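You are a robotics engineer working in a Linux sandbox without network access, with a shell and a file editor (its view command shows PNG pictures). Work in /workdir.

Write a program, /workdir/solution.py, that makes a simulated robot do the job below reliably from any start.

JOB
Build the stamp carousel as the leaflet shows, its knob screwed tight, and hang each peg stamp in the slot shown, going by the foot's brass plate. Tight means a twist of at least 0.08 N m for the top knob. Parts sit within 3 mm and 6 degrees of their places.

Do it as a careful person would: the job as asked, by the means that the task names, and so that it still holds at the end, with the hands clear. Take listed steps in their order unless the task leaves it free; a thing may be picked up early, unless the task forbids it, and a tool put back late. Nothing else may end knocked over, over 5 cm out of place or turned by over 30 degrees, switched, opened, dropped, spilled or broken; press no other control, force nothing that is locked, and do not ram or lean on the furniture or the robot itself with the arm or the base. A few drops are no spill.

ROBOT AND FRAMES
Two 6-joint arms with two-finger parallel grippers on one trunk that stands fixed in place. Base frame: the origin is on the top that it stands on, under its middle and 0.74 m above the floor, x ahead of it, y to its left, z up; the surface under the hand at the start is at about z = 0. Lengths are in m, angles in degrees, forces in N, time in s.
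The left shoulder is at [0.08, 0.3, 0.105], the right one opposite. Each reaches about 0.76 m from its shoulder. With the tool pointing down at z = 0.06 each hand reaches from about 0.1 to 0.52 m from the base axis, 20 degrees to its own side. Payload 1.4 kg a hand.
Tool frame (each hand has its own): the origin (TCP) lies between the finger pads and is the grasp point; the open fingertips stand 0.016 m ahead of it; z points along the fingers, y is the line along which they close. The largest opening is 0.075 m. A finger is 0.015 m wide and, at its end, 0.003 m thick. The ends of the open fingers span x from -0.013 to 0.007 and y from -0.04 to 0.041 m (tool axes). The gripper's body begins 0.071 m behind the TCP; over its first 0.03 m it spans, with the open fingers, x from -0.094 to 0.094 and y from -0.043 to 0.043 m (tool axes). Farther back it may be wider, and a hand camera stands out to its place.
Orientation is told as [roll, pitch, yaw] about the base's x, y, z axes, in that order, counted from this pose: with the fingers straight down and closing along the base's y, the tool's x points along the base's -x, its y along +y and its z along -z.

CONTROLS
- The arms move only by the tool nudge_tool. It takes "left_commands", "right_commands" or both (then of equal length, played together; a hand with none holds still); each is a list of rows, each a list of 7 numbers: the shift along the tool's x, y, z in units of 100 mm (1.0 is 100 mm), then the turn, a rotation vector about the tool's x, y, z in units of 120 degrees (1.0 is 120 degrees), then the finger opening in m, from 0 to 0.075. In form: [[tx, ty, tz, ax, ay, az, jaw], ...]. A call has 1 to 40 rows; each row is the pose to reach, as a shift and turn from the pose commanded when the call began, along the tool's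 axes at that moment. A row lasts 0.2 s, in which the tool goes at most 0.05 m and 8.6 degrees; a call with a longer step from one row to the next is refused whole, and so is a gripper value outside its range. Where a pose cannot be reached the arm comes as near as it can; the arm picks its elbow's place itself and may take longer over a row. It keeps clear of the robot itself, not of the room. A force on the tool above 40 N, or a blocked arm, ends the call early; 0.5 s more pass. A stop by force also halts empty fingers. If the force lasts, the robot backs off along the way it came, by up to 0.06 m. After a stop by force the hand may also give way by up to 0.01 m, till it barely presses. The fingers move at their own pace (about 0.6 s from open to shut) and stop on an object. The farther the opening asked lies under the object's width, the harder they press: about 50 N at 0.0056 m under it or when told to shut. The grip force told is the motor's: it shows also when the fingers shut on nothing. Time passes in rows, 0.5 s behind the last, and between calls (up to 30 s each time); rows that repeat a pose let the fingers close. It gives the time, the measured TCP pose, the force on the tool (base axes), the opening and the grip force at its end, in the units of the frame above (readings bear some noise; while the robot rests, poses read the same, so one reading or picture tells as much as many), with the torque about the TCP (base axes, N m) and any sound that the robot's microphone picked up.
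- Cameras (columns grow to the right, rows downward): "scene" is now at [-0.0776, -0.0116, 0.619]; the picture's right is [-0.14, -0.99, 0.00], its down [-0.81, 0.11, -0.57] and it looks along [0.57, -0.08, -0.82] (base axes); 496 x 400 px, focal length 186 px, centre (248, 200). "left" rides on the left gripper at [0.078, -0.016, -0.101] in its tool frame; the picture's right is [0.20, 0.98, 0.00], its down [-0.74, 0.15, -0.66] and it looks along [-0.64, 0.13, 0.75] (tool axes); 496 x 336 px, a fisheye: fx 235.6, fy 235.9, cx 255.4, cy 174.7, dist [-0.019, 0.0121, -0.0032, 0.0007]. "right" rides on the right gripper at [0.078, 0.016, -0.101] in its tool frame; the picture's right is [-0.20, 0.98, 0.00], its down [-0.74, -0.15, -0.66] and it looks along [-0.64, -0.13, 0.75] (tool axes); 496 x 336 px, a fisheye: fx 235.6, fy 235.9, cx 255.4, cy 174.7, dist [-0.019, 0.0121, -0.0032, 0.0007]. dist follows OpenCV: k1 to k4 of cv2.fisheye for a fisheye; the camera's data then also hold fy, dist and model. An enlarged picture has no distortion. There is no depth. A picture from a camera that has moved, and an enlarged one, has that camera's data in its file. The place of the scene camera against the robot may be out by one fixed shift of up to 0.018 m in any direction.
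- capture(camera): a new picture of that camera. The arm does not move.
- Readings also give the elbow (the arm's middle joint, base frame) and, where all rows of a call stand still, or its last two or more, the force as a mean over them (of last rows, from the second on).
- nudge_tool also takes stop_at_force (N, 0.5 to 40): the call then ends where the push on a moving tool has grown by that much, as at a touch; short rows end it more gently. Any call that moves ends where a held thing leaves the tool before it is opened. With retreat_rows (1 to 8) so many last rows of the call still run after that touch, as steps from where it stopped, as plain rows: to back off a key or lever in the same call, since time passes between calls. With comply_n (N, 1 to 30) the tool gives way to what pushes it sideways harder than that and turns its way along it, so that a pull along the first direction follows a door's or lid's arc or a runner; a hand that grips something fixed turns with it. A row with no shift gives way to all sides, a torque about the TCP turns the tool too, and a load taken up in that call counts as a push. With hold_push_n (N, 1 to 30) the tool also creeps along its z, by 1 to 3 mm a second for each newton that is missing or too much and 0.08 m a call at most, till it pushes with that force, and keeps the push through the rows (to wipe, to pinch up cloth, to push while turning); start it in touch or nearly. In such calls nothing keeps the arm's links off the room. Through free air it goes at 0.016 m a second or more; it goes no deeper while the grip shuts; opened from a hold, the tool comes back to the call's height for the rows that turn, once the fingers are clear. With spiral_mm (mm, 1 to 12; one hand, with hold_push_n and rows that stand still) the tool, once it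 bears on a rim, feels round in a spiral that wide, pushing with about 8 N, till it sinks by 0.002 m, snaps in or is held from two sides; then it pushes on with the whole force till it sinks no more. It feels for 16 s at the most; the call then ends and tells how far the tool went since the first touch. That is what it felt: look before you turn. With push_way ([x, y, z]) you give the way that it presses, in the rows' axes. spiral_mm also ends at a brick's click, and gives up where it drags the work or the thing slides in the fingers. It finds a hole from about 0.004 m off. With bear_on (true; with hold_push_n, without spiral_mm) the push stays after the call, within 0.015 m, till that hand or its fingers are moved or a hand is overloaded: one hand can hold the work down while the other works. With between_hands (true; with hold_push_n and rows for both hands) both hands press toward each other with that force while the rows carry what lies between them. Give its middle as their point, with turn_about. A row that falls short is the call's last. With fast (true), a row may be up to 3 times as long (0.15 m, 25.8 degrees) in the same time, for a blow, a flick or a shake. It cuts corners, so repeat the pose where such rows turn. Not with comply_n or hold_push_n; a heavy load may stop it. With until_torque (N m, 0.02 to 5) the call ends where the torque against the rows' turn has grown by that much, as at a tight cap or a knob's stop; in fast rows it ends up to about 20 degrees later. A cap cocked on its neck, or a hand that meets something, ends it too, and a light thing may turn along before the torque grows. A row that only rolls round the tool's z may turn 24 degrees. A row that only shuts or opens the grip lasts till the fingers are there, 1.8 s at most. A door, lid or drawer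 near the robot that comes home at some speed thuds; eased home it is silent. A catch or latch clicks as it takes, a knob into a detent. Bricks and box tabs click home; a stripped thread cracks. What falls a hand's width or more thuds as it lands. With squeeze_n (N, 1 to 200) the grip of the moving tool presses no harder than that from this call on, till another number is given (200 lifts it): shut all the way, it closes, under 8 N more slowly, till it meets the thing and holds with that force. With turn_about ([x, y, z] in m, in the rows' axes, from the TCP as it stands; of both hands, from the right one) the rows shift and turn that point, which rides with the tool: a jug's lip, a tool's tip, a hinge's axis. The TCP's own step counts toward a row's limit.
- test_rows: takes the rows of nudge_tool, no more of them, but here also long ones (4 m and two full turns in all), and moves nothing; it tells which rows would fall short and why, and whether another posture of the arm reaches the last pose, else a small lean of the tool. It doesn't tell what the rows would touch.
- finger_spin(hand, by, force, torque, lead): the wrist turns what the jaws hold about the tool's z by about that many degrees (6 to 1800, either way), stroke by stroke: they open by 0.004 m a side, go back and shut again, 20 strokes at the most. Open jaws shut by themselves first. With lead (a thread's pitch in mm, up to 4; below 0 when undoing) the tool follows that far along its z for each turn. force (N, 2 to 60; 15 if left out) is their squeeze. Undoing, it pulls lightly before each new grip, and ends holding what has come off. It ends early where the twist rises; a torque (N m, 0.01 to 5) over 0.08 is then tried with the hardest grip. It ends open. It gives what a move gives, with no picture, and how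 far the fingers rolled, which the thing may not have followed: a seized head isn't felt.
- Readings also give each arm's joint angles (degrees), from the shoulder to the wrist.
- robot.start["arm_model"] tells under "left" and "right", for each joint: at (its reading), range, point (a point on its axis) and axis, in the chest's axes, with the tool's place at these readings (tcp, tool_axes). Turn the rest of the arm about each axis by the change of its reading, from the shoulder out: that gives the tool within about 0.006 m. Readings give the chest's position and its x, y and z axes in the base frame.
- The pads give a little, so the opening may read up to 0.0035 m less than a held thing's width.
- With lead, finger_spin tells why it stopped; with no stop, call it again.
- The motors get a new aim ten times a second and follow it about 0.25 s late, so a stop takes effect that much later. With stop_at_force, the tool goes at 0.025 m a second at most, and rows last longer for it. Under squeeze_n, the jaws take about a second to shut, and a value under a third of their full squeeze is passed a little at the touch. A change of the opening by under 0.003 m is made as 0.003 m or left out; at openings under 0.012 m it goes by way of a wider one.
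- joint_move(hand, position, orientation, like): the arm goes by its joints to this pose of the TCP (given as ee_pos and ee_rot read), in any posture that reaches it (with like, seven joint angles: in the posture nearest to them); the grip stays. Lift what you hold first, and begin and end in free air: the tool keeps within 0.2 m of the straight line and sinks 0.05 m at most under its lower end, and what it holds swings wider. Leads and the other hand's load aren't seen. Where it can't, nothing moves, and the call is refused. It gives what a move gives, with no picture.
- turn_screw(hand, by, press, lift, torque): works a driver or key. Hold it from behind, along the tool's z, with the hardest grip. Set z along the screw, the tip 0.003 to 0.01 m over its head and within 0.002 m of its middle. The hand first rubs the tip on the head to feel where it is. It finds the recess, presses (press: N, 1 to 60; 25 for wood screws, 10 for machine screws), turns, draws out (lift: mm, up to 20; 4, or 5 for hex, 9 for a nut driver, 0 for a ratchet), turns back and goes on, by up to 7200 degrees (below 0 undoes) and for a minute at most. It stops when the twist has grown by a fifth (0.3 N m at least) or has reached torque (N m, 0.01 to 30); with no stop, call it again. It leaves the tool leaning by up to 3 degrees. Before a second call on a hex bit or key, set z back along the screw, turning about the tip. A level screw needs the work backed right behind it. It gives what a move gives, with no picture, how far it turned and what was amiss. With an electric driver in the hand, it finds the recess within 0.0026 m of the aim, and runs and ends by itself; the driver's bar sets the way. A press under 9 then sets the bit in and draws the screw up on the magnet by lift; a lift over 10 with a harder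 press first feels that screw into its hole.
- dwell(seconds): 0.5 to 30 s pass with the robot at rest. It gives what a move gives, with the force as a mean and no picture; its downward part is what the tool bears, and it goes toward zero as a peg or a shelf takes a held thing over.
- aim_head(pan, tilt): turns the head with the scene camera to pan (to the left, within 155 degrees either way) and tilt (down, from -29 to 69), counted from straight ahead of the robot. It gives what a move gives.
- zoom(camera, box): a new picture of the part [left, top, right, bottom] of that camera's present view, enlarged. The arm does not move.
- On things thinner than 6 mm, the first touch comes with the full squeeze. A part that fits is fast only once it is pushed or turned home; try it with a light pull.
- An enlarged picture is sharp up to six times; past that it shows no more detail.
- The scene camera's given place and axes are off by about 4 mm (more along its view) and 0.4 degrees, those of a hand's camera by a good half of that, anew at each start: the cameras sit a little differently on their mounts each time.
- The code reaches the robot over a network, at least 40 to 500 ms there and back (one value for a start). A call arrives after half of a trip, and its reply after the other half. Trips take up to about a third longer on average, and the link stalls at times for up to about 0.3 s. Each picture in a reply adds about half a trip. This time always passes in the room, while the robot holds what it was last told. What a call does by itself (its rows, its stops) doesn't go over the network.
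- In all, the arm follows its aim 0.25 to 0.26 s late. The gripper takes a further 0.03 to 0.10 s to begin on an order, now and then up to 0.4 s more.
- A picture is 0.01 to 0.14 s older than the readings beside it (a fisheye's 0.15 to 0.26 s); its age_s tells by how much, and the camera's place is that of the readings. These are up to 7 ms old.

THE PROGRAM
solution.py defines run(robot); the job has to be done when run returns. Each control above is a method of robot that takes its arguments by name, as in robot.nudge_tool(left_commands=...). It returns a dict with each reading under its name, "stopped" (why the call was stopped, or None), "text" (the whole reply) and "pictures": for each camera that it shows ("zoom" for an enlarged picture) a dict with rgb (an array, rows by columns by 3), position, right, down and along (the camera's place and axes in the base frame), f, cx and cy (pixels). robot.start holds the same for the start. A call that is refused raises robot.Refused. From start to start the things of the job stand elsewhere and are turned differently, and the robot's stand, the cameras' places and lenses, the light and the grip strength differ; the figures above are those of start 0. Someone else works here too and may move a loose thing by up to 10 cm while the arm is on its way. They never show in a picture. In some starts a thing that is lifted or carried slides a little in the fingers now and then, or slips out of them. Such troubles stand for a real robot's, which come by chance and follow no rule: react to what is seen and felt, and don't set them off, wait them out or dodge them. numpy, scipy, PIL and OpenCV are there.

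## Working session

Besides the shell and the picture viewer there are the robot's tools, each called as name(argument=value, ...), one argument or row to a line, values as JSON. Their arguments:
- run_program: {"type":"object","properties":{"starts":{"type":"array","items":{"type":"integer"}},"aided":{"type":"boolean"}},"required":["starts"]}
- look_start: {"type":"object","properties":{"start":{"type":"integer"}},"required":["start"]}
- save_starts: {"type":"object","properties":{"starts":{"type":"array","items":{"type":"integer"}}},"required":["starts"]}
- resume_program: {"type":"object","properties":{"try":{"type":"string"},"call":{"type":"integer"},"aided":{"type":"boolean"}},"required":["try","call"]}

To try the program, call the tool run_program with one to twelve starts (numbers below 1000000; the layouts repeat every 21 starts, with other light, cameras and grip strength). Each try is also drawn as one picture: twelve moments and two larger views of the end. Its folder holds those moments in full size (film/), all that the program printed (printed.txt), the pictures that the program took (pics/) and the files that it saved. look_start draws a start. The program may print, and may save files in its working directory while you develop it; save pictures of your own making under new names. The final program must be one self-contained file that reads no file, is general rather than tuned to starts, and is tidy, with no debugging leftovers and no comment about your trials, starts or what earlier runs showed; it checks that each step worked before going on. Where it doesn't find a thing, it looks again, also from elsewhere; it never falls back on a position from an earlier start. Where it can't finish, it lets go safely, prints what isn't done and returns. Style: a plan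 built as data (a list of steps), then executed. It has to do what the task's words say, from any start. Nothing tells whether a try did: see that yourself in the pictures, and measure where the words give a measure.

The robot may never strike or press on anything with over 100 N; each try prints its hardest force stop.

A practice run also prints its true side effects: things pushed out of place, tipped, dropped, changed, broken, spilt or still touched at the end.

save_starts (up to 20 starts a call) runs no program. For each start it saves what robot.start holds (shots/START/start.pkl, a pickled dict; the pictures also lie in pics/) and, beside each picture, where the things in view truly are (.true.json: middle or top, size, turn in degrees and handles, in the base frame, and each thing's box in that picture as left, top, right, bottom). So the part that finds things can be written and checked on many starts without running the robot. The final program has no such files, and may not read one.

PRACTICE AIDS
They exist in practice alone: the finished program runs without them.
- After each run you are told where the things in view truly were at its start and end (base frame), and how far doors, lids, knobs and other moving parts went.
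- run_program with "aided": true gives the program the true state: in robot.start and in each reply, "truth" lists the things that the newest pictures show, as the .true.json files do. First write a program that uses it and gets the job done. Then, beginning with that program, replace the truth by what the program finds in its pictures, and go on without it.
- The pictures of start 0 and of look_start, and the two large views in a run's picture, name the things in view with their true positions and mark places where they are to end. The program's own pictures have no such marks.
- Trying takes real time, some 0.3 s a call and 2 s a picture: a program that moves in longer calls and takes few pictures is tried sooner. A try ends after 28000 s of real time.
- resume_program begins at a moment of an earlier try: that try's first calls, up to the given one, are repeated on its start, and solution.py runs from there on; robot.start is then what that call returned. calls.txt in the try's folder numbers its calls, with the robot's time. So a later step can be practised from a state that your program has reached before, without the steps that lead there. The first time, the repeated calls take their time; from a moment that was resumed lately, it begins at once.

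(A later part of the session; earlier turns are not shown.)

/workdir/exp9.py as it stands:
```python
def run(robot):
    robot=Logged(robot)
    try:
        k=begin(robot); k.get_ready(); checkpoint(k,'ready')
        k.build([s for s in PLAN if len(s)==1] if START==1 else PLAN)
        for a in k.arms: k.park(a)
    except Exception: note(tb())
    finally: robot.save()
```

View /workdir/pics/a.png

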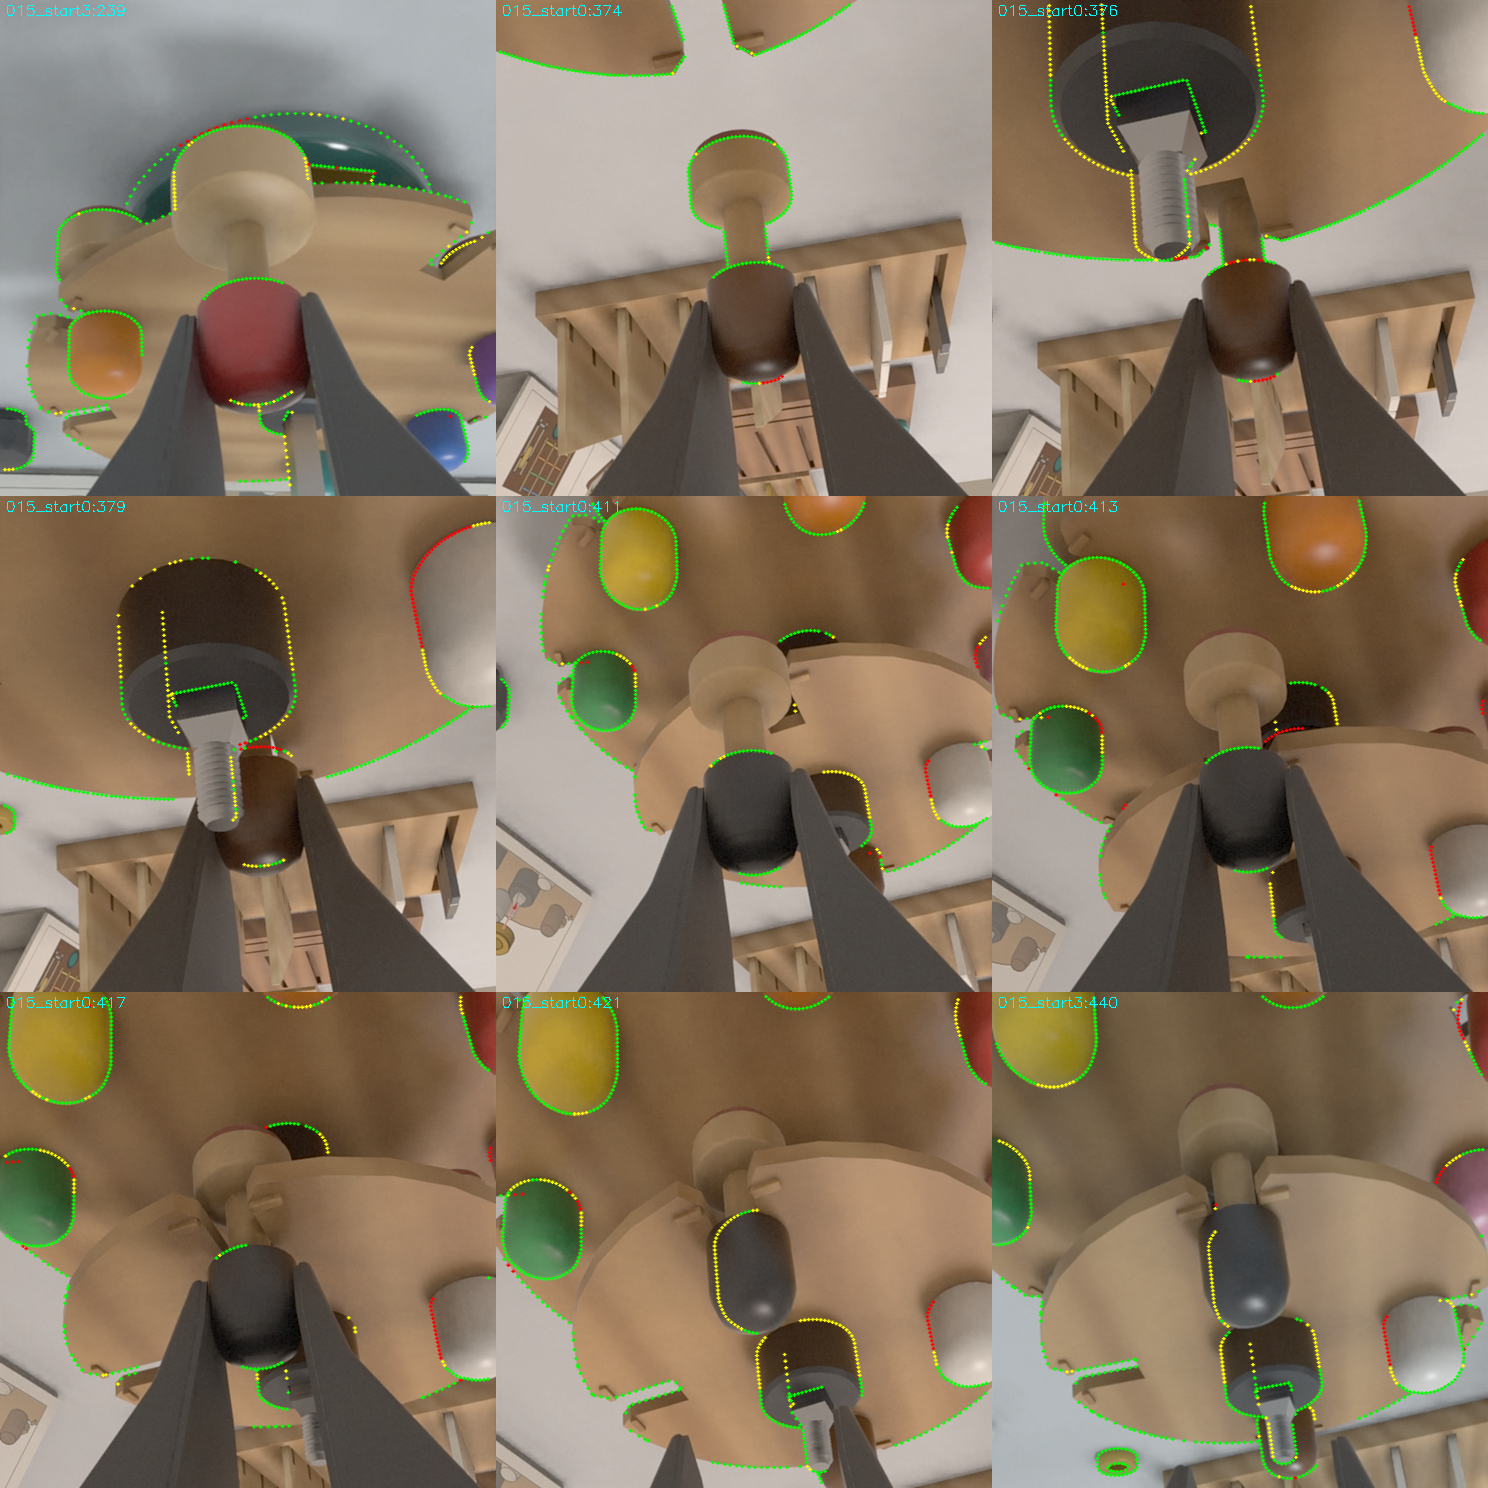

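```bash
cd /workdir && wc -l src/*.py dev.py exp9.py
```

```text
   109 src/a_geom.py
   125 src/b_shapes.py
   184 src/c_view.py
    72 src/d_match.py
   190 src/e_belief.py
   135 src/f_arm.py
   185 src/g_world.py
   109 src/h_find.py
   144 src/i_space.py
   172 src/j_grips.py
   112 src/k_moves.py
    95 src/l_look.py
   165 src/m_work.py
   130 src/n_plan.py
   109 dev.py
     8 exp9.py
  2044 total
```

```bash
cd /workdir && cat src/a_geom.py src/b_shapes.py
```

```text
import numpy as np
import cv2
from scipy.spatial.transform import Rotation

MM = 1e-3
DEG = np.pi / 180
UP = np.array([0.0, 0.0, 1.0])


# ---------------------------------------------------------------- geometry

def vec(*values):
    return np.array(values, float)


def norm(v):
    return float(np.linalg.norm(v))


def unit(v):
    return v / max(norm(v), 1e-12)


def skew(v):
    return np.array([[0, -v[2], v[1]], [v[2], 0, -v[0]], [-v[1], v[0], 0]])


def rot(v):
    """Rotation matrix of a rotation vector."""
    return cv2.Rodrigues(np.asarray(v, float))[0]


def rotvec(R):
    return Rotation.from_matrix(R).as_rotvec()


def rot_x(a):
    c, s = np.cos(a), np.sin(a)
    return np.array([[1, 0, 0], [0, c, -s], [0, s, c]])


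def rot_y(a):
    c, s = np.cos(a), np.sin(a)
    return np.array([[c, 0, s], [0, 1, 0], [-s, 0, c]])


def rot_z(a):
    c, s = np.cos(a), np.sin(a)
    return np.array([[c, -s, 0], [s, c, 0], [0, 0, 1]])


def level(angle):
    """Horizontal unit vector at this azimuth."""
    return vec(np.cos(angle), np.sin(angle), 0)


def azimuth(v):
    return float(np.arctan2(v[1], v[0]))


def wrap(angle, period=2 * np.pi):
    return (angle + period / 2) % period - period / 2


def angle_between(a, b):
    return float(np.arctan2(norm(np.cross(a, b)), a @ b))


def turn_onto(a, b):
    """The least rotation that takes direction a to direction b."""
    return rot(unit(np.cross(a, b)) * angle_between(a, b))


def orthonormal(R):
    u, _, vt = np.linalg.svd(R)
    return u @ vt


class Pose:
    """A rigid placement: x -> R x + p."""

    def __init__(self, p=(0, 0, 0), R=None):
        self.p = np.array(p, float)
        self.R = np.eye(3) if R is None else R

    def __matmul__(self, other):
        return Pose(self.R @ other.p + self.p, self.R @ other.R)

    def __call__(self, points):
        return np.asarray(points) @ self.R.T + self.p

    def inverse(self):
        return Pose(-self.R.T @ self.p, self.R.T)

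    def shifted(self, by):
        return Pose(self.p + by, self.R)

    def nudged(self, twist):
        """Shifted by twist[:3] and turned about its own origin by twist[3:], in the parent's axes."""
        return Pose(self.p + twist[:3], rot(twist[3:]) @ self.R)

    def twist_to(self, other):
        return np.r_[other.p - self.p, rotvec(other.R @ self.R.T)]

    @property
    def axis(self):
        return self.R[:, 2]


# ---------------------------------------------------------------- shapes of the parts (given in mm)

class Piece:
    """One simple solid of a part: convex ('hull'), a flat cut-out ('plate') or a flat patch ('mark')."""

    def __init__(self, kind, material, points, thickness=0.0, facing=1):
        self.kind, self.material, self.facing = kind, material, facing
        self.points = np.array(points, float) * MM
        self.thickness = thickness * MM
        low, high = self.points.min(0), self.points.max(0)
        self.centre = (low + high) / 2
        self.radius = norm(high - low) / 2
        self.half_height = (high[2] - low[2]) / 2


def circle(radius, z, count=48):
    a = np.arange(count) * 2 * np.pi / count
    return np.c_[radius * np.cos(a), radius * np.sin(a), np.full(count, z)]


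def square(side, z):
    return np.array([[x * side / 2, y * side / 2, z] for x, y in ((1, 1), (-1, 1), (-1, -1), (1, -1))])


def turned(material, profile, count=48):
    return Piece('hull', material, np.vstack([circle(r, z, count) for r, z in profile]))


def dome(radius, z_from, z_to):
    return [(radius * np.cos(a), z_from + (z_to - z_from) * np.sin(a)) for a in np.linspace(0, 1.35, 5)]


def slotted_disc(radius, slots, first, width, inner, mouth, z):
    points = []
    half, edge = width / 2, width / 2 + mouth
    rim = np.sqrt(radius ** 2 - edge ** 2)
    slot = np.array([[rim, -edge, z], [rim - mouth, -half, z], [inner, -half, z],
                     [inner, half, z], [rim - mouth, half, z], [rim, edge, z]])
    side = np.arcsin(edge / radius)
    for k in range(slots):
        a = first + k * 2 * np.pi / slots
        points += list(slot @ rot_z(a).T)
        for b in np.linspace(a + side, a + 2 * np.pi / slots - side, 72 // slots)[1:-1]:
            points.append(radius * level(b) + z * UP)
    return points


def foot_shape(d):
    return [turned('foot', [(d['R'], d['z0']), (d['R'], d['h'] - d['c']), (d['R'] - d['c2'], d['h'])], 96),
            Piece('mark', 'brass', [[d['x1'], d['w'], d['h']], [d['x0'], d['w'], d['h']], [d['x0'], -d['w'], d['h']], [d['x1'], -d['w'], d['h']]]),
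            Piece('hull', 'steel', np.vstack([square(d['s'], d['h']), square(d['s'], d['z1']), square(d['s2'], d['z2'])])),
            turned('steel', [(d['r'], d['z2']), (d['r'], d['z3'] - 1), (d['r'] - 1, d['z3'])], 24)]


def ring_shape(material, d):
    return [turned(material, [(d['r'] - d['c'], 0), (d['r'], d['c']), (d['r'], d['h'] - d['c']), (d['r'] - d['c'], d['h'])]),
            Piece('mark', 'hole', circle(d['b'], d['h'])), Piece('mark', 'hole', circle(d['b'], 0), facing=-1)]


def wheel_shape(slots, first, d):
    return [Piece('plate', 'wood', slotted_disc(d['R'], slots, first, d['w'], d['i'], d['m'], d['t']), d['t']),
            turned('hub', [(d['r'], d['t']), (d['r'], d['h'] - 0.5), (d['r'] - 0.5, d['h'])]),
            Piece('mark', 'hole', square(d['s'], d['h'])), Piece('mark', 'hole', square(d['s'], 0), facing=-1)]


def stamp_shape(colour, d):
    return [turned('wood', [(d['R'], d['z0']), (d['R'], d['z1']), (d['R'] * 0.6, d['z2'])]),
            turned('wood', [(d['n'], d['z2']), (d['n'], d['z3'])], 24),
            turned(colour, [(d['r'] - 0.7, d['z3']), (d['r'], d['z3'] + 1)] + dome(d['r'], d['z4'], d['z5']))]


def knob_shape(d):
    return [turned('black', [(d['b'], 0), (d['b'], d['z0'])]),
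            turned('black', [(d['r'] - d['c'], d['z0']), (d['r'], d['z0'] + d['c']), (d['r'], d['h'] - d['c']), (d['r'] - d['c'], d['h'])])]


DIM = dict(
    foot=dict(R=56, h=12, z0=1.5, c=2.0, c2=3.0, x0=29.8, x1=46.2, w=19.3, s=8, z1=131.7, s2=5, z2=135.2, r=2.86, z3=146),
    collar=dict(r=13, h=8, c=0.6, b=6.7), sleeve=dict(r=10.3, h=36, c=0.5, b=6.65),
    lwheel=dict(R=83, w=9.6, i=61.4, m=3.4, t=4, r=11.8, h=18, s=8.6),
    swheel=dict(R=54.5, w=9.6, i=32.9, m=3.4, t=4, r=11.8, h=18, s=8.6),
    lstamp=dict(R=13.8, z0=2.1, z1=13.6, z2=15.5, n=4, z3=33.2, r=9.9, z4=46, z5=53.2),
    sstamp=dict(R=10, z0=1.8, z1=9.3, z2=11.2, n=4, z3=27.7, r=8.6, z4=41, z5=47.2),
    knob=dict(b=8.5, z0=6, r=13.1, c=2.6, h=23.4))
LARGE = ('red', 'orange', 'yellow', 'green', 'teal', 'blue', 'purple', 'pink')
SMALL = ('white', 'black', 'grey', 'brown')
PART_NAMES = ('foot', 'lwheel', 'swheel') + LARGE + ('brown', 'black', 'white', 'grey', 'collar1', 'collar2', 'sleeve1', 'sleeve2', 'knob')
# Number of slots, angle of the first from the square's side, and the radius at which a stamp hangs.
SLOTS = dict(lwheel=(8, np.pi / 8, 66 * MM), swheel=(4, 0.0, 37.6 * MM))


def shape_of(name, D=DIM):
    if name == 'foot': return foot_shape(D['foot'])
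    if name.startswith('collar'): return ring_shape('brass', D['collar'])
    if name.startswith('sleeve'): return ring_shape('black', D['sleeve'])
    if name == 'lwheel': return wheel_shape(8, np.pi / 8, D['lwheel'])
    if name == 'swheel': return wheel_shape(4, 0, D['swheel'])
    if name == 'knob': return knob_shape(D['knob'])
    return stamp_shape(name, D['lstamp' if name in LARGE else 'sstamp'])


def box(x, y, z):
    return Piece('hull', 'robot', [[a, b, c] for a in x for b in y for c in z])


# A finger in the tool's frame: (z, x of its back edge, thickness), and its silhouette in the hand's own camera.
FINGER_SECTIONS = ((16, -7, 2.8), (-12, -31, 7.6), (-36, -55, 17.5), (-54, -94, 27), (-70, -94, 28))
FINGER_RIM = ((5.9, 22.9, -49.6), (5.9, 14.6, -29.6), (5.9, 7.3, -11.6), (5.9, 5.9, -3.6), (5.9, 4.1, 6.4), (5.9, 2.7, 14.4),
              (3.6, 1.5, 18.2), (-2.4, 0, 15.7), (-9.8, 0.7, 13.4), (-16, 0.7, 6.4), (-24.7, 0.7, -5.6), (-33.9, 0.7, -19.6))


def finger_shape(side):
    rings = [[[x, side * y, z] for x in (back, 7) for y in (0, thick)] for z, back, thick in FINGER_SECTIONS]
    return [Piece('hull', 'robot', a + b) for a, b in zip(rings, rings[1:])]


def rim_shape(side):
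    return [Piece('rim', 'finger', np.array(FINGER_RIM) * [1, side, 1])]


def palm_shape(side):
    """The gripper's body, its motor and its camera."""
    return [box((-94, 7), (-43, 43), (-92, -62)), box((-96, -14), (-30, 30), (-200, -92)),
            box((-14, 74), (min(0, -16 * side) - 5, max(0, -16 * side) + 5), (-128, -112)),
            box((72, 104), (-18 * side - 15, -18 * side + 15), (-128, -96))]
```

```bash
cd /workdir && cat src/c_view.py src/d_match.py src/e_belief.py
```

```text
# ---------------------------------------------------------------- pictures and outlines

class View:
    """One picture with its lens. `stated` is the camera's pose as the robot reports it."""

    def __init__(self, picture):
        self.rgb = np.asarray(picture['rgb'])
        self.height, self.width = self.rgb.shape[:2]
        axes = np.array([picture['right'], picture['down'], picture['along']], float).T
        self.stated = Pose(picture['position'], orthonormal(axes))
        self.f = vec(picture['f'], picture.get('fy', picture['f']))
        self.dist = picture['dist'] if picture.get('model') == 'fisheye' else None
        self.centre = vec(picture['cx'], picture['cy']) - 0.5
        x, y = (np.maximum(self.centre, vec(self.width, self.height) - self.centre) + 40) / self.f if self.dist is None else (2.6, 2.6)
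        self.planes = np.array([unit(vec(*plane)) for plane in ((1, 0, x), (-1, 0, x), (0, 1, y), (0, -1, y))])

    def project(self, X):
        """Pixels of points given in the camera's frame."""
        X = np.asarray(X)
        if self.dist is None:
            return X[..., :2] / np.maximum(X[..., 2:], 1e-3) * self.f + self.centre
        r = np.maximum(np.hypot(X[..., 0], X[..., 1]), 1e-9)
        t = np.minimum(np.arctan2(r, X[..., 2]), 1.6)
        k, t2 = self.dist, t * t
        bent = t * (1 + t2 * (k[0] + t2 * (k[1] + t2 * (k[2] + t2 * k[3]))))
        return X[..., :2] * (bent / r)[..., None] * self.f + self.centre

    def polygon(self, X):
        """A polygon in the camera's frame as a contour for drawing, in eighths of a pixel."""
        if self.dist is not None:
            rays = X / np.linalg.norm(X, axis=1, keepdims=True)
            X = (rays[:, None] + np.arange(0, 1, 0.125)[:, None] * (np.roll(rays, -1, 0) - rays)[:, None]).reshape(-1, 3)
        return np.round(self.project(X) * 8).astype(np.int32)

    def shows(self, uv, border=2):
        inside = ((uv[..., 0] > border) & (uv[..., 0] < self.width - 1 - border)
                  & (uv[..., 1] > border) & (uv[..., 1] < self.height - 1 - border))
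        if self.dist is not None:
            inside &= np.linalg.norm(uv - self.centre, axis=-1) < 250
        return inside


def sample(image, uv):
    """The image's values at these pixels (any leading shape)."""
    flat = uv.reshape(-1, 2).astype(np.float32)
    count = len(flat)
    flat = np.vstack([flat, np.zeros((-count % 256 or 256, 2), np.float32)]).reshape(-1, 256, 2)
    values = cv2.remap(image, flat, None, cv2.INTER_LINEAR, borderMode=cv2.BORDER_REPLICATE)
    return values.reshape(-1, *image.shape[2:])[:count].reshape(uv.shape[:-1] + image.shape[2:])


def clipped(X, planes):
    """The part of a closed polygon that lies within these planes through the origin."""
    for plane in planes:
        depth = X @ plane
        if len(X) and depth.min() < 0:
            after = np.roll(depth, -1)
            cuts = (depth < 0) != (after < 0)
            crossing = X + (depth / np.where(cuts, depth - after, 1))[:, None] * (np.roll(X, -1, 0) - X)
            X = np.stack([X, crossing], 1)[np.c_[depth >= 0, cuts]]
    return X


class Outline:
    """A piece as the camera sees it: samples along its silhouette, the area that it covers, and its depth along rays."""

    def __init__(self, piece, in_camera, view):
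        self.piece, self.pose, self.valid = piece, in_camera, False
        self.distance = norm(in_camera(piece.centre))
        if (view.planes @ in_camera(piece.centre)).min() < -piece.radius:
            return
        start, end = self.silhouette(in_camera.inverse().p)
        areas = [piece.points - share * piece.thickness * UP for share in (0, 0.5, 1)] if piece.thickness else [start]
        self.faces = [view.polygon(X) for X in (clipped(in_camera(area), view.planes) for area in areas) if len(X) > 2]
        if not self.faces:
            return
        self.low, self.high = np.vstack(self.faces).min(0) / 8, np.vstack(self.faces).max(0) / 8
        self.spread_samples(in_camera(start), in_camera(end), view)
        if piece.kind == 'plate':
            self.free &= ~self.covers(self.uv + 2.5 * self.normal, view)
        self.valid = True

    def silhouette(self, eye):
        """Starts and ends of the edges that bound the piece, clockwise as seen from the eye."""
        piece = self.piece
        if piece.kind == 'hull':
            nearest = piece.centre + np.clip(eye[2] - piece.centre[2], -piece.half_height, piece.half_height) * UP
            ahead = (piece.points - eye) @ turn_onto(UP, nearest - eye)
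            flat = (ahead[:, :2] / ahead[:, 2:].clip(1e-4)).astype(np.float32)
            start = piece.points[cv2.convexHull(flat, returnPoints=False)[:, 0]]
            return start, np.roll(start, -1, 0)
        start, end = piece.points.copy(), np.roll(piece.points, -1, 0)
        if piece.kind == 'rim':
            return (start[:-1], end[:-1]) if np.cross(start - eye, end - eye).sum(0) @ (piece.centre - eye) > 0 else (end[:-1], start[:-1])
        above = eye[2] > piece.points[0, 2] - piece.thickness / 2
        if piece.kind == 'mark' and above != (piece.facing > 0):
            return start[:0], end[:0]
        lower = (np.sum(np.cross(end - start, UP) * (eye - start), 1) > 0) == above
        start[lower, 2] -= piece.thickness
        end[lower, 2] -= piece.thickness
        return (end, start) if above else (start, end)

    def spread_samples(self, start, end, view):
        """Evenly spaced samples on the stretches of these edges that are in view, with their outward normals."""
        d0, d1 = start @ view.planes.T, end @ view.planes.T
        cut = d0 / np.where(d0 == d1, 1e-12, d0 - d1)
        first, last = np.where(d0 < 0, np.where(d1 < 0, 1, cut), 0).max(1), np.where(d1 < 0, np.where(d0 < 0, 0, cut), 1).min(1)
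        way = end - start
        a, b = start + first[:, None] * way, start + last[:, None] * way
        length = np.linalg.norm(view.project(b) - view.project(a), axis=1) * (last > first)
        total = np.r_[0, np.cumsum(length)]
        count = int(np.clip(total[-1] / 4, 12, 260 if self.piece.kind == 'plate' else 110))
        at = (np.arange(count) + 0.5) * total[-1] / count
        edge = np.clip(np.searchsorted(total, at) - 1, 0, len(length) - 1)
        share = (at - total[edge]) / np.maximum(length[edge], 1e-9)
        near, far = share * np.linalg.norm(a[edge], axis=1), (1 - share) * np.linalg.norm(b[edge], axis=1)
        self.X = a[edge] + (near / (near + far))[:, None] * (b - a)[edge]
        self.uv = view.project(self.X)
        tangent = view.project(self.X + 1e-3 * way[edge]) - self.uv
        self.normal = np.c_[tangent[:, 1], -tangent[:, 0]] / np.linalg.norm(tangent, axis=1, keepdims=True).clip(1e-12)
        self.spacing = total[-1] / count
        self.free = view.shows(self.uv, 4) & (total[-1] > 0)

    def covers(self, uv, view, grow=0):
        """Which of these pixels lie within the outline."""
        hit = np.all((uv >= self.low - grow) & (uv <= self.high + grow), axis=1)
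        if hit.any():
            mask = self.mask(view, grow)
            ij = np.clip(np.round(uv[hit]).astype(int), 0, [view.width - 1, view.height - 1])
            hit[hit] = mask[ij[:, 1], ij[:, 0]] > 0
        return hit

    def mask(self, view, grow=0):
        mask = np.zeros((view.height, view.width), np.uint8)
        for face in self.faces:
            cv2.fillPoly(mask, [face], 1, shift=3)
        if grow:
            cv2.polylines(mask, self.faces, True, int(grow > 0), int(2 * abs(grow) + 1), shift=3)
        return mask

    def depth(self, rays):
        """How far along these unit rays the piece lies."""
        centre, axis = self.pose(self.piece.centre), self.pose.axis
        slope = rays @ axis
        if self.piece.radius > 0.04 and self.piece.half_height < 0.01:
            return np.clip((centre @ axis) / np.where(np.abs(slope) < 1e-3, 1e-3, slope),
                           self.distance - self.piece.radius, self.distance + self.piece.radius)
        along = (slope * (rays @ centre) - centre @ axis) / np.maximum(1 - slope ** 2, 1e-3)
        return rays @ centre + slope * np.clip(along, -self.piece.half_height, self.piece.half_height)


def outlines(view, camera, bodies):
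    """Outlines of bodies {name: (shape, pose)}, each with `free` telling which samples are in sight."""
    found = []
    to_camera = camera.inverse()
    for name, (shape, pose) in bodies.items():
        for piece in shape:
            outline = Outline(piece, to_camera @ pose, view)
            if outline.valid:
                outline.name = name
                found.append(outline)
    uv = np.vstack([o.uv + 1.5 * o.normal for o in found] or [np.zeros((0, 2))])
    X = np.vstack([o.X for o in found] or [np.zeros((0, 3))])
    distance = np.linalg.norm(X, axis=1)
    owner = np.concatenate([np.full(len(o.uv), k) for k, o in enumerate(found)] or [[]])
    body = np.array([o.name for o in found])[owner.astype(int)] if found else owner
    is_mark = np.array([o.piece.kind == 'mark' for o in found], bool)[owner.astype(int)]
    material = np.array([o.piece.material for o in found])[owner.astype(int)] if found else owner
    hidden = np.zeros(len(uv), bool)
    for k, other in enumerate(found):
        if other.piece.kind in ('mark', 'rim'):
            continue
        robot = other.piece.material == 'robot'
        hit = other.covers(uv, view, grow=int(1 + 0.002 * view.f[0] / other.distance) if robot else 1) & (owner != k)
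        if hit.any():
            slack = np.where(is_mark[hit] & (body[hit] == other.name), 0.012, 0.0)
            nearer = other.depth(X[hit] / distance[hit, None]) < distance[hit] - slack
            hidden[hit] |= nearer | robot | (material[hit] == other.piece.material)
    for k, outline in enumerate(found):
        if outline.piece.kind != 'rim':
            outline.free &= ~hidden[owner == k]
    return found


# ---------------------------------------------------------------- colours and edges

# Colours as shares of the table's colour in the same camera.
COLOUR = dict(foot=(0.33, 0.54, 0.49), brass=(0.82, 0.64, 0.27), wood=(0.80, 0.58, 0.38), steel=(0.7, 0.7, 0.7),
              hole=(0.1, 0.1, 0.1), black=(0.22, 0.22, 0.23), finger=(0.27, 0.27, 0.27), hub=(0.22, 0.21, 0.21),
              red=(0.87, 0.26, 0.24), orange=(0.99, 0.50, 0.21), yellow=(1.0, 0.80, 0.22), green=(0.27, 0.62, 0.32),
              teal=(0.21, 0.61, 0.60), blue=(0.25, 0.38, 0.75), purple=(0.49, 0.31, 0.68), pink=(0.98, 0.58, 0.69),
              white=(1.13, 1.10, 1.05), grey=(0.6, 0.6, 0.61), brown=(0.44, 0.29, 0.20))
BRIGHTNESS = dict(hole=(0.0, 1.0), black=(0.0, 0.36), hub=(0.0, 0.4), finger=(0.0, 0.42), steel=(0.25, 1.6), white=(0.75, 2.0), grey=(0.36, 0.75),
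                  wood=(0.27, 1.1), brown=(0.15, 0.42))
GLOSSY = LARGE + ('brown', 'foot', 'brass')


def likeness(rgb, material):
    """0 to 1: how well these colours (shares of the table's) suit the material, in light or shade."""
    light = rgb.mean(-1)
    r, g, b = COLOUR[material]
    mean = (r + g + b) / 3
    low, high = BRIGHTNESS.get(material, (0.5 * mean, 1.7 * mean))
    cost = (np.maximum(low - light, 0) ** 2 + np.maximum(light - high, 0) ** 2) / 0.07 ** 2
    if material == 'hole':
        return np.exp(-0.5 * cost)
    scale = 1 / (light + 0.15)
    u, v = (rgb[..., 0] - rgb[..., 1]) * scale, (rgb[..., 2] - rgb[..., 1]) * scale
    tint = vec(r - g, b - g) / mean
    strength = norm(tint)
    if strength < 0.1:
        return np.exp(-0.5 * (cost + (u * u + v * v) / (0.16 if material == 'hub' else 0.07) ** 2))
    along = (u * tint[0] + v * tint[1]) / strength
    across = (u * tint[1] - v * tint[0]) / strength
    due = strength * light * scale
    off = np.maximum(np.maximum((0.35 if material == 'foot' else 0.8) * due - along, along - 1.3 * due), 0)
    return np.exp(-0.5 * (cost + (off ** 2 + across ** 2) / (0.04 + 0.04 * strength) ** 2))


def contrast(a, b):
    """Difference of two colours, in which tint counts more than shading."""
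    d = a - b
    grey = d.mean(-1)
    return np.sqrt(grey ** 2 + 2.5 * np.sum((d - grey[..., None]) ** 2, -1))


def edge_merit(inside, outside, material, core=None):
    """0 to 1: how well a pair of colours suits an edge of this material. Gloss hides the colour at a rim, but not at its `core`."""
    step = contrast(inside, outside) / (0.25 + 0.5 * (inside.mean(-1) + outside.mean(-1)))
    suits = likeness(inside, material) if core is None else np.maximum(likeness(inside, material), 0.7 * likeness(core, material))
    merit = step ** 2 / (step ** 2 + 0.08 ** 2) * (0.03 + 0.97 * suits)
    if material == 'hole':
        return merit * (inside.mean(-1) < outside.mean(-1))
    if material == 'white':
        return merit * np.where(inside.mean(-1) > outside.mean(-1), 1.0, 0.4)
    return merit if material in ('steel', 'grey') else merit * (1 - 0.75 * likeness(outside, material))


def edge_candidates(image, uv, normal, material, reach, depth, keep=3):
    """Offsets along each normal at which an edge of the material may lie, and their merits."""
    steps = np.arange(-reach - 3, reach + 4)
    line = uv[:, None] + steps[:, None] * normal[:, None]
    side = 1.2 * normal[:, None, ::-1] * [1, -1]
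    profile = (sample(image, line) + sample(image, line + side) + sample(image, line - side)) / 3
    slope = contrast(profile[:, 2:], profile[:, :-2])[:, 1:-1]
    left, middle, right = slope[:, :-2], slope[:, 1:-1], slope[:, 2:]
    core = sample(image, line[:, 3:-3] - (depth[:, None] * normal)[:, None]) if material in GLOSSY else None
    merit = edge_merit((profile[:, :-6] + profile[:, 1:-5]) / 2, (profile[:, 6:] + profile[:, 5:-1]) / 2, material, core)
    strongest = cv2.dilate(slope.astype(np.float32), np.ones((1, 9), np.uint8))[:, 1:-1]
    merit *= ((middle >= left) & (middle > right)) * (middle / np.maximum(strongest, 1e-6))
    offset = steps[3:-3] + 0.5 * (right - left) / np.maximum(2 * middle - left - right, 1e-6)
    best = np.argsort(-merit, 1)[:, :keep]
    merit = np.take_along_axis(merit, best, 1)
    return np.where(merit > 0, np.take_along_axis(offset, best, 1), 0.0), merit


# ---------------------------------------------------------------- estimation

class Belief:
    """Named blocks of unknowns with one joint Gaussian."""

    def __init__(self):
        self.x, self.P, self.at = np.zeros(0), np.zeros((0, 0)), {}

    def reset(self, name, sigma, value=0.0):
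        """Starts a block anew, independent of all else. `sigma` is a list, or a covariance matrix."""
        sigma = np.asarray(sigma, float)
        if name not in self.at:
            self.at[name] = slice(len(self.x), len(self.x) + len(sigma))
            self.x, self.P = np.pad(self.x, (0, len(sigma))), np.pad(self.P, (0, len(sigma)))
        at = self.at[name]
        self.x[at], self.P[at], self.P[:, at] = value, 0.0, 0.0
        self.P[at, at] = sigma if sigma.ndim == 2 else np.diag(sigma ** 2)

    def loosened(self, sigmas):
        """The covariance with more doubt in these blocks, given as {name: sigma}."""
        P = self.P.copy()
        for name, sigma in sigmas.items():
            P[self.at[name], self.at[name]] += np.diag(np.asarray(sigma, float) ** 2)
        return P

    def loosen(self, name, sigma):
        self.P = self.loosened({name: sigma})

    def fade(self, name, share, sigma):
        """Keeps only this share of what is known of a block whose lasting spread is `sigma`."""
        at = self.at[name]
        self.x[at] *= share
        self.P[at] *= share
        self.P[:, at] *= share
        self.loosen(name, np.asarray(sigma) * np.sqrt(1 - share ** 2))

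    def observe(self, slopes, miss, sigma):
        """Takes in that slopes @ (true - mean) = miss, within sigma."""
        weight = 1 / np.asarray(sigma, float) ** 2
        self.x, self.P = conditioned(self.x, self.P, slopes.T @ (weight[:, None] * slopes), slopes.T @ (weight * miss))


def conditioned(x, P, H, g):
    """Mean and covariance after evidence with information H and pull g, both taken at x."""
    used = np.flatnonzero(np.abs(H).sum(0) > 0)
    if not len(used):
        return x, P
    H = H[np.ix_(used, used)]
    gain = np.linalg.solve((np.eye(len(used)) + H @ P[np.ix_(used, used)]).T, P[:, used].T).T
    P = P - gain @ H @ P[used]
    return x + gain @ g[used], (P + P.T) / 2


class Tally:
    """How many samples of a body's outline a picture confirms, contradicts and leaves in doubt."""

    def __init__(self, found=0.0, against=0.0, vague=0.0):
        self.found, self.against, self.count = found, against, found + against + vague
        self.share = found / max(self.count, 1e-9)


class Trace:
    """The outline samples of one body in one picture, and how they move with the unknowns."""

    def __init__(self, view, name, pieces, camera, camera_slopes, pose, pose_slopes):
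        self.name, self.pieces = name, pieces
        self.uv, self.normal, X = (np.vstack([getattr(o, key)[o.free] for o in pieces]) for key in ('uv', 'normal', 'X'))
        self.material = np.concatenate([[o.piece.material] * o.free.sum() for o in pieces])
        self.weight = np.concatenate([np.full(o.free.sum(), min(1.0, o.spacing / 6)) for o in pieces])
        scale = view.f[0] / np.linalg.norm(X, axis=1)
        self.blur, self.depth = np.maximum(1.0, SHAPE_DOUBT * scale), np.maximum(2.5, 2.2 * MM * scale)
        lens = np.stack([(view.project(X + 1e-6 * e) - self.uv) / 1e-6 for e in np.eye(3)], -1) @ camera.R.T
        arm = camera(X) - pose.p
        self.flow = np.concatenate([lens, np.cross(arm[:, None], lens)], -1)
        self.J = np.einsum('ni,nij->nj', self.normal, self.flow)
        carried = camera_slopes.copy()
        carried[:3] -= skew(pose.p - camera.p) @ camera_slopes[3:]
        self.A = pose_slopes - carried

    def spread(self, P):
        """Root mean square doubt of the samples' places, in pixels."""
        flow = self.flow.reshape(-1, 6)
        return float(np.sqrt(max(np.mean(np.sum(flow @ (self.A @ P @ self.A.T) * flow, 1)), 0)))

    def search(self, image, reach):
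        self.offset, self.merit, self.alien = np.zeros((len(self.uv), 3)), np.zeros((len(self.uv), 3)), np.zeros(len(self.uv), bool)
        inside = sample(image, self.uv - self.depth[:, None] * self.normal)
        for material in set(self.material):
            mine = self.material == material
            self.offset[mine], self.merit[mine] = edge_candidates(image, self.uv[mine], self.normal[mine], material, reach, self.depth[mine])
            self.alien[mine] = likeness(inside[mine], material) < (0 if material == 'steel' else 0.03)

    def tally(self):
        found = self.support > 0.15
        vague = np.where(self.material == 'steel', 0.15, 0.5)
        return Tally(self.weight @ found, self.weight @ (~found & self.alien), self.weight @ (vague * (~found & ~self.alien)))

    def evidence(self, step, blur):
        """Information and pull on the unknowns from the edges near the outline moved by `step`."""
        miss, blur = self.offset - (self.J @ (self.A @ step))[:, None], np.maximum(self.blur, blur)
        fit = self.merit * np.exp(-0.5 * (miss / blur[:, None]) ** 2)
        self.support = fit.max(1)
        share = fit / (fit.sum(1, keepdims=True) + 0.08)
        weight = share.sum(1)
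        target = (share * self.offset).sum(1) / np.maximum(weight, 1e-9)
        weight = weight * self.weight / (0.55 * blur) ** 2
        J = np.c_[self.J, np.ones(len(target))]
        H, g = J.T @ (weight[:, None] * J), J.T @ (weight * target)
        kept = np.linalg.inv(np.eye(7) + H * MODEL_DOUBT ** 2)
        H, g = (kept @ H)[:6, :6], (kept @ g)[:6]
        return self.A.T @ ((H + H.T) / 2) @ self.A, self.A.T @ g


# What a single picture cannot settle about one body: its shift, its turn, and a swelling of its outline in pixels.
MODEL_DOUBT = vec(0.12 * MM, 0.12 * MM, 0.12 * MM, 0.2 * DEG, 0.2 * DEG, 0.2 * DEG, 0.25)
SHAPE_DOUBT = 0.16 * MM


def coarse_search(image, traces, P):
    """Tries the widest ways in which the outlines may be off. Gives the best step and the doubt that is left."""
    picks = [np.unique(np.linspace(0, len(t.uv) - 1, int(np.clip(t.weight.sum(), 6, 900 / max(len(traces), 6)))).astype(int)) for t in traces]
    flow = np.concatenate([t.flow[k] @ t.A for t, k in zip(traces, picks)])
    uv, normal, material = (np.concatenate([getattr(t, key)[k] for t, k in zip(traces, picks)]) for key in ('uv', 'normal', 'material'))
    used = np.flatnonzero(np.abs(flow).sum((0, 1)) > 0)
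    flow, step = flow[:, :, used], np.zeros(len(P))
    for _ in range(5):
        values, vectors = np.linalg.eigh(P[np.ix_(used, used)])
        root = vectors * np.sqrt(np.maximum(values, 0))
        _, size, ways = np.linalg.svd(flow.reshape(-1, len(used)) @ root / np.sqrt(len(uv)), full_matrices=False)
        if size[0] < 2.5:
            break
        pitch = max(2.0, (np.prod(np.maximum(6 * size[:3], 3)) / 2500) ** (1 / 3), 6 * size[0] / 36)
        axes = [np.arange(-int(3 * s / pitch), int(3 * s / pitch) + 1) * pitch / max(s, 1e-9) for s in size[:3]]
        grid = np.stack(np.meshgrid(*axes), -1).reshape(-1, len(axes))
        grid = grid[np.sum(grid ** 2, 1) < 3.2 ** 2]
        modes = root @ ways[:len(axes)].T
        places = uv + flow @ step[used] + np.einsum('nik,hk->hni', flow @ modes, grid)
        score = -0.25 * np.sum(grid ** 2, 1)
        for kind in set(material):
            mine = material == kind
            across = max(2.0, 0.7 * pitch) * normal[mine]
            merit = edge_merit(sample(image, places[:, mine] - across), sample(image, places[:, mine] + across), kind)
            score += merit.sum(1) * (0.4 if kind in ('steel', 'grey', 'hole') else 1.0)
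        reading = np.zeros((len(axes), len(P)))
        reading[:, used] = np.linalg.pinv(root).T.dot(ways[:len(axes)].T).T
        step = step + P @ reading.T @ grid[score.argmax()]
        P = conditioned(step, P, reading.T @ (((size[:3] / (0.6 * pitch)) ** 2)[:, None] * reading), np.zeros(len(P)))[1]
    return step, P


def fit_picture(x0, P0, view, image, camera_of, bodies_of, measured, aligned=False):
    """Fits the outlines of the `measured` bodies to a picture; `aligned` ones need no wide search.

    camera_of(x) gives the camera's pose and slopes; bodies_of(x) gives {name: (shape, pose, slopes)}.
    Returns the new mean and covariance, and a tally for each body in sight.
    """
    def traces_at(x):
        camera, camera_slopes = camera_of(x)
        bodies = bodies_of(x)
        seen = outlines(view, camera, {name: body[:2] for name, body in bodies.items()})
        traces = []
        for name in measured:
            pieces = [o for o in seen if o.name == name and o.free.any()]
            if sum(o.free.sum() for o in pieces) >= 8:
                traces.append(Trace(view, name, pieces, camera, camera_slopes, *bodies[name][1:]))
        return traces

    x, P, doubt = x0, P0, P0
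    traces = traces_at(x)
    if not aligned and any(t.spread(P) > 2.5 for t in traces):
        step, doubt = coarse_search(image, traces, P)
        x = x + step
        traces = traces_at(x)
    for widest, blurs in ((14, (1.0, 0.7, 0.5, 0.35, 0.25)), (5, (0.5, 0.35, 0.25)), (3, (0.3, 0.0, 0.0)))[aligned:]:
        if not traces:
            return x0, P0, {}
        reach = [int(min(3 * t.spread(doubt) + 2, widest - 1) + np.median(t.blur) ** 1.5) for t in traces]
        for trace, r in zip(traces, reach):
            trace.search(image, r)
        found = x
        for share in blurs:
            parts = [t.evidence(found - x, 0.6 * r * share) for t, r in zip(traces, reach)]
            H, g = sum(p[0] for p in parts), sum(p[1] for p in parts)
            found, P = conditioned(x0, P0, H, g + H @ (x - x0))
        x, last = found, traces
        if widest > 3:
            traces = traces_at(x)
    return x, P, {t.name: t.tally() for t in last}
```

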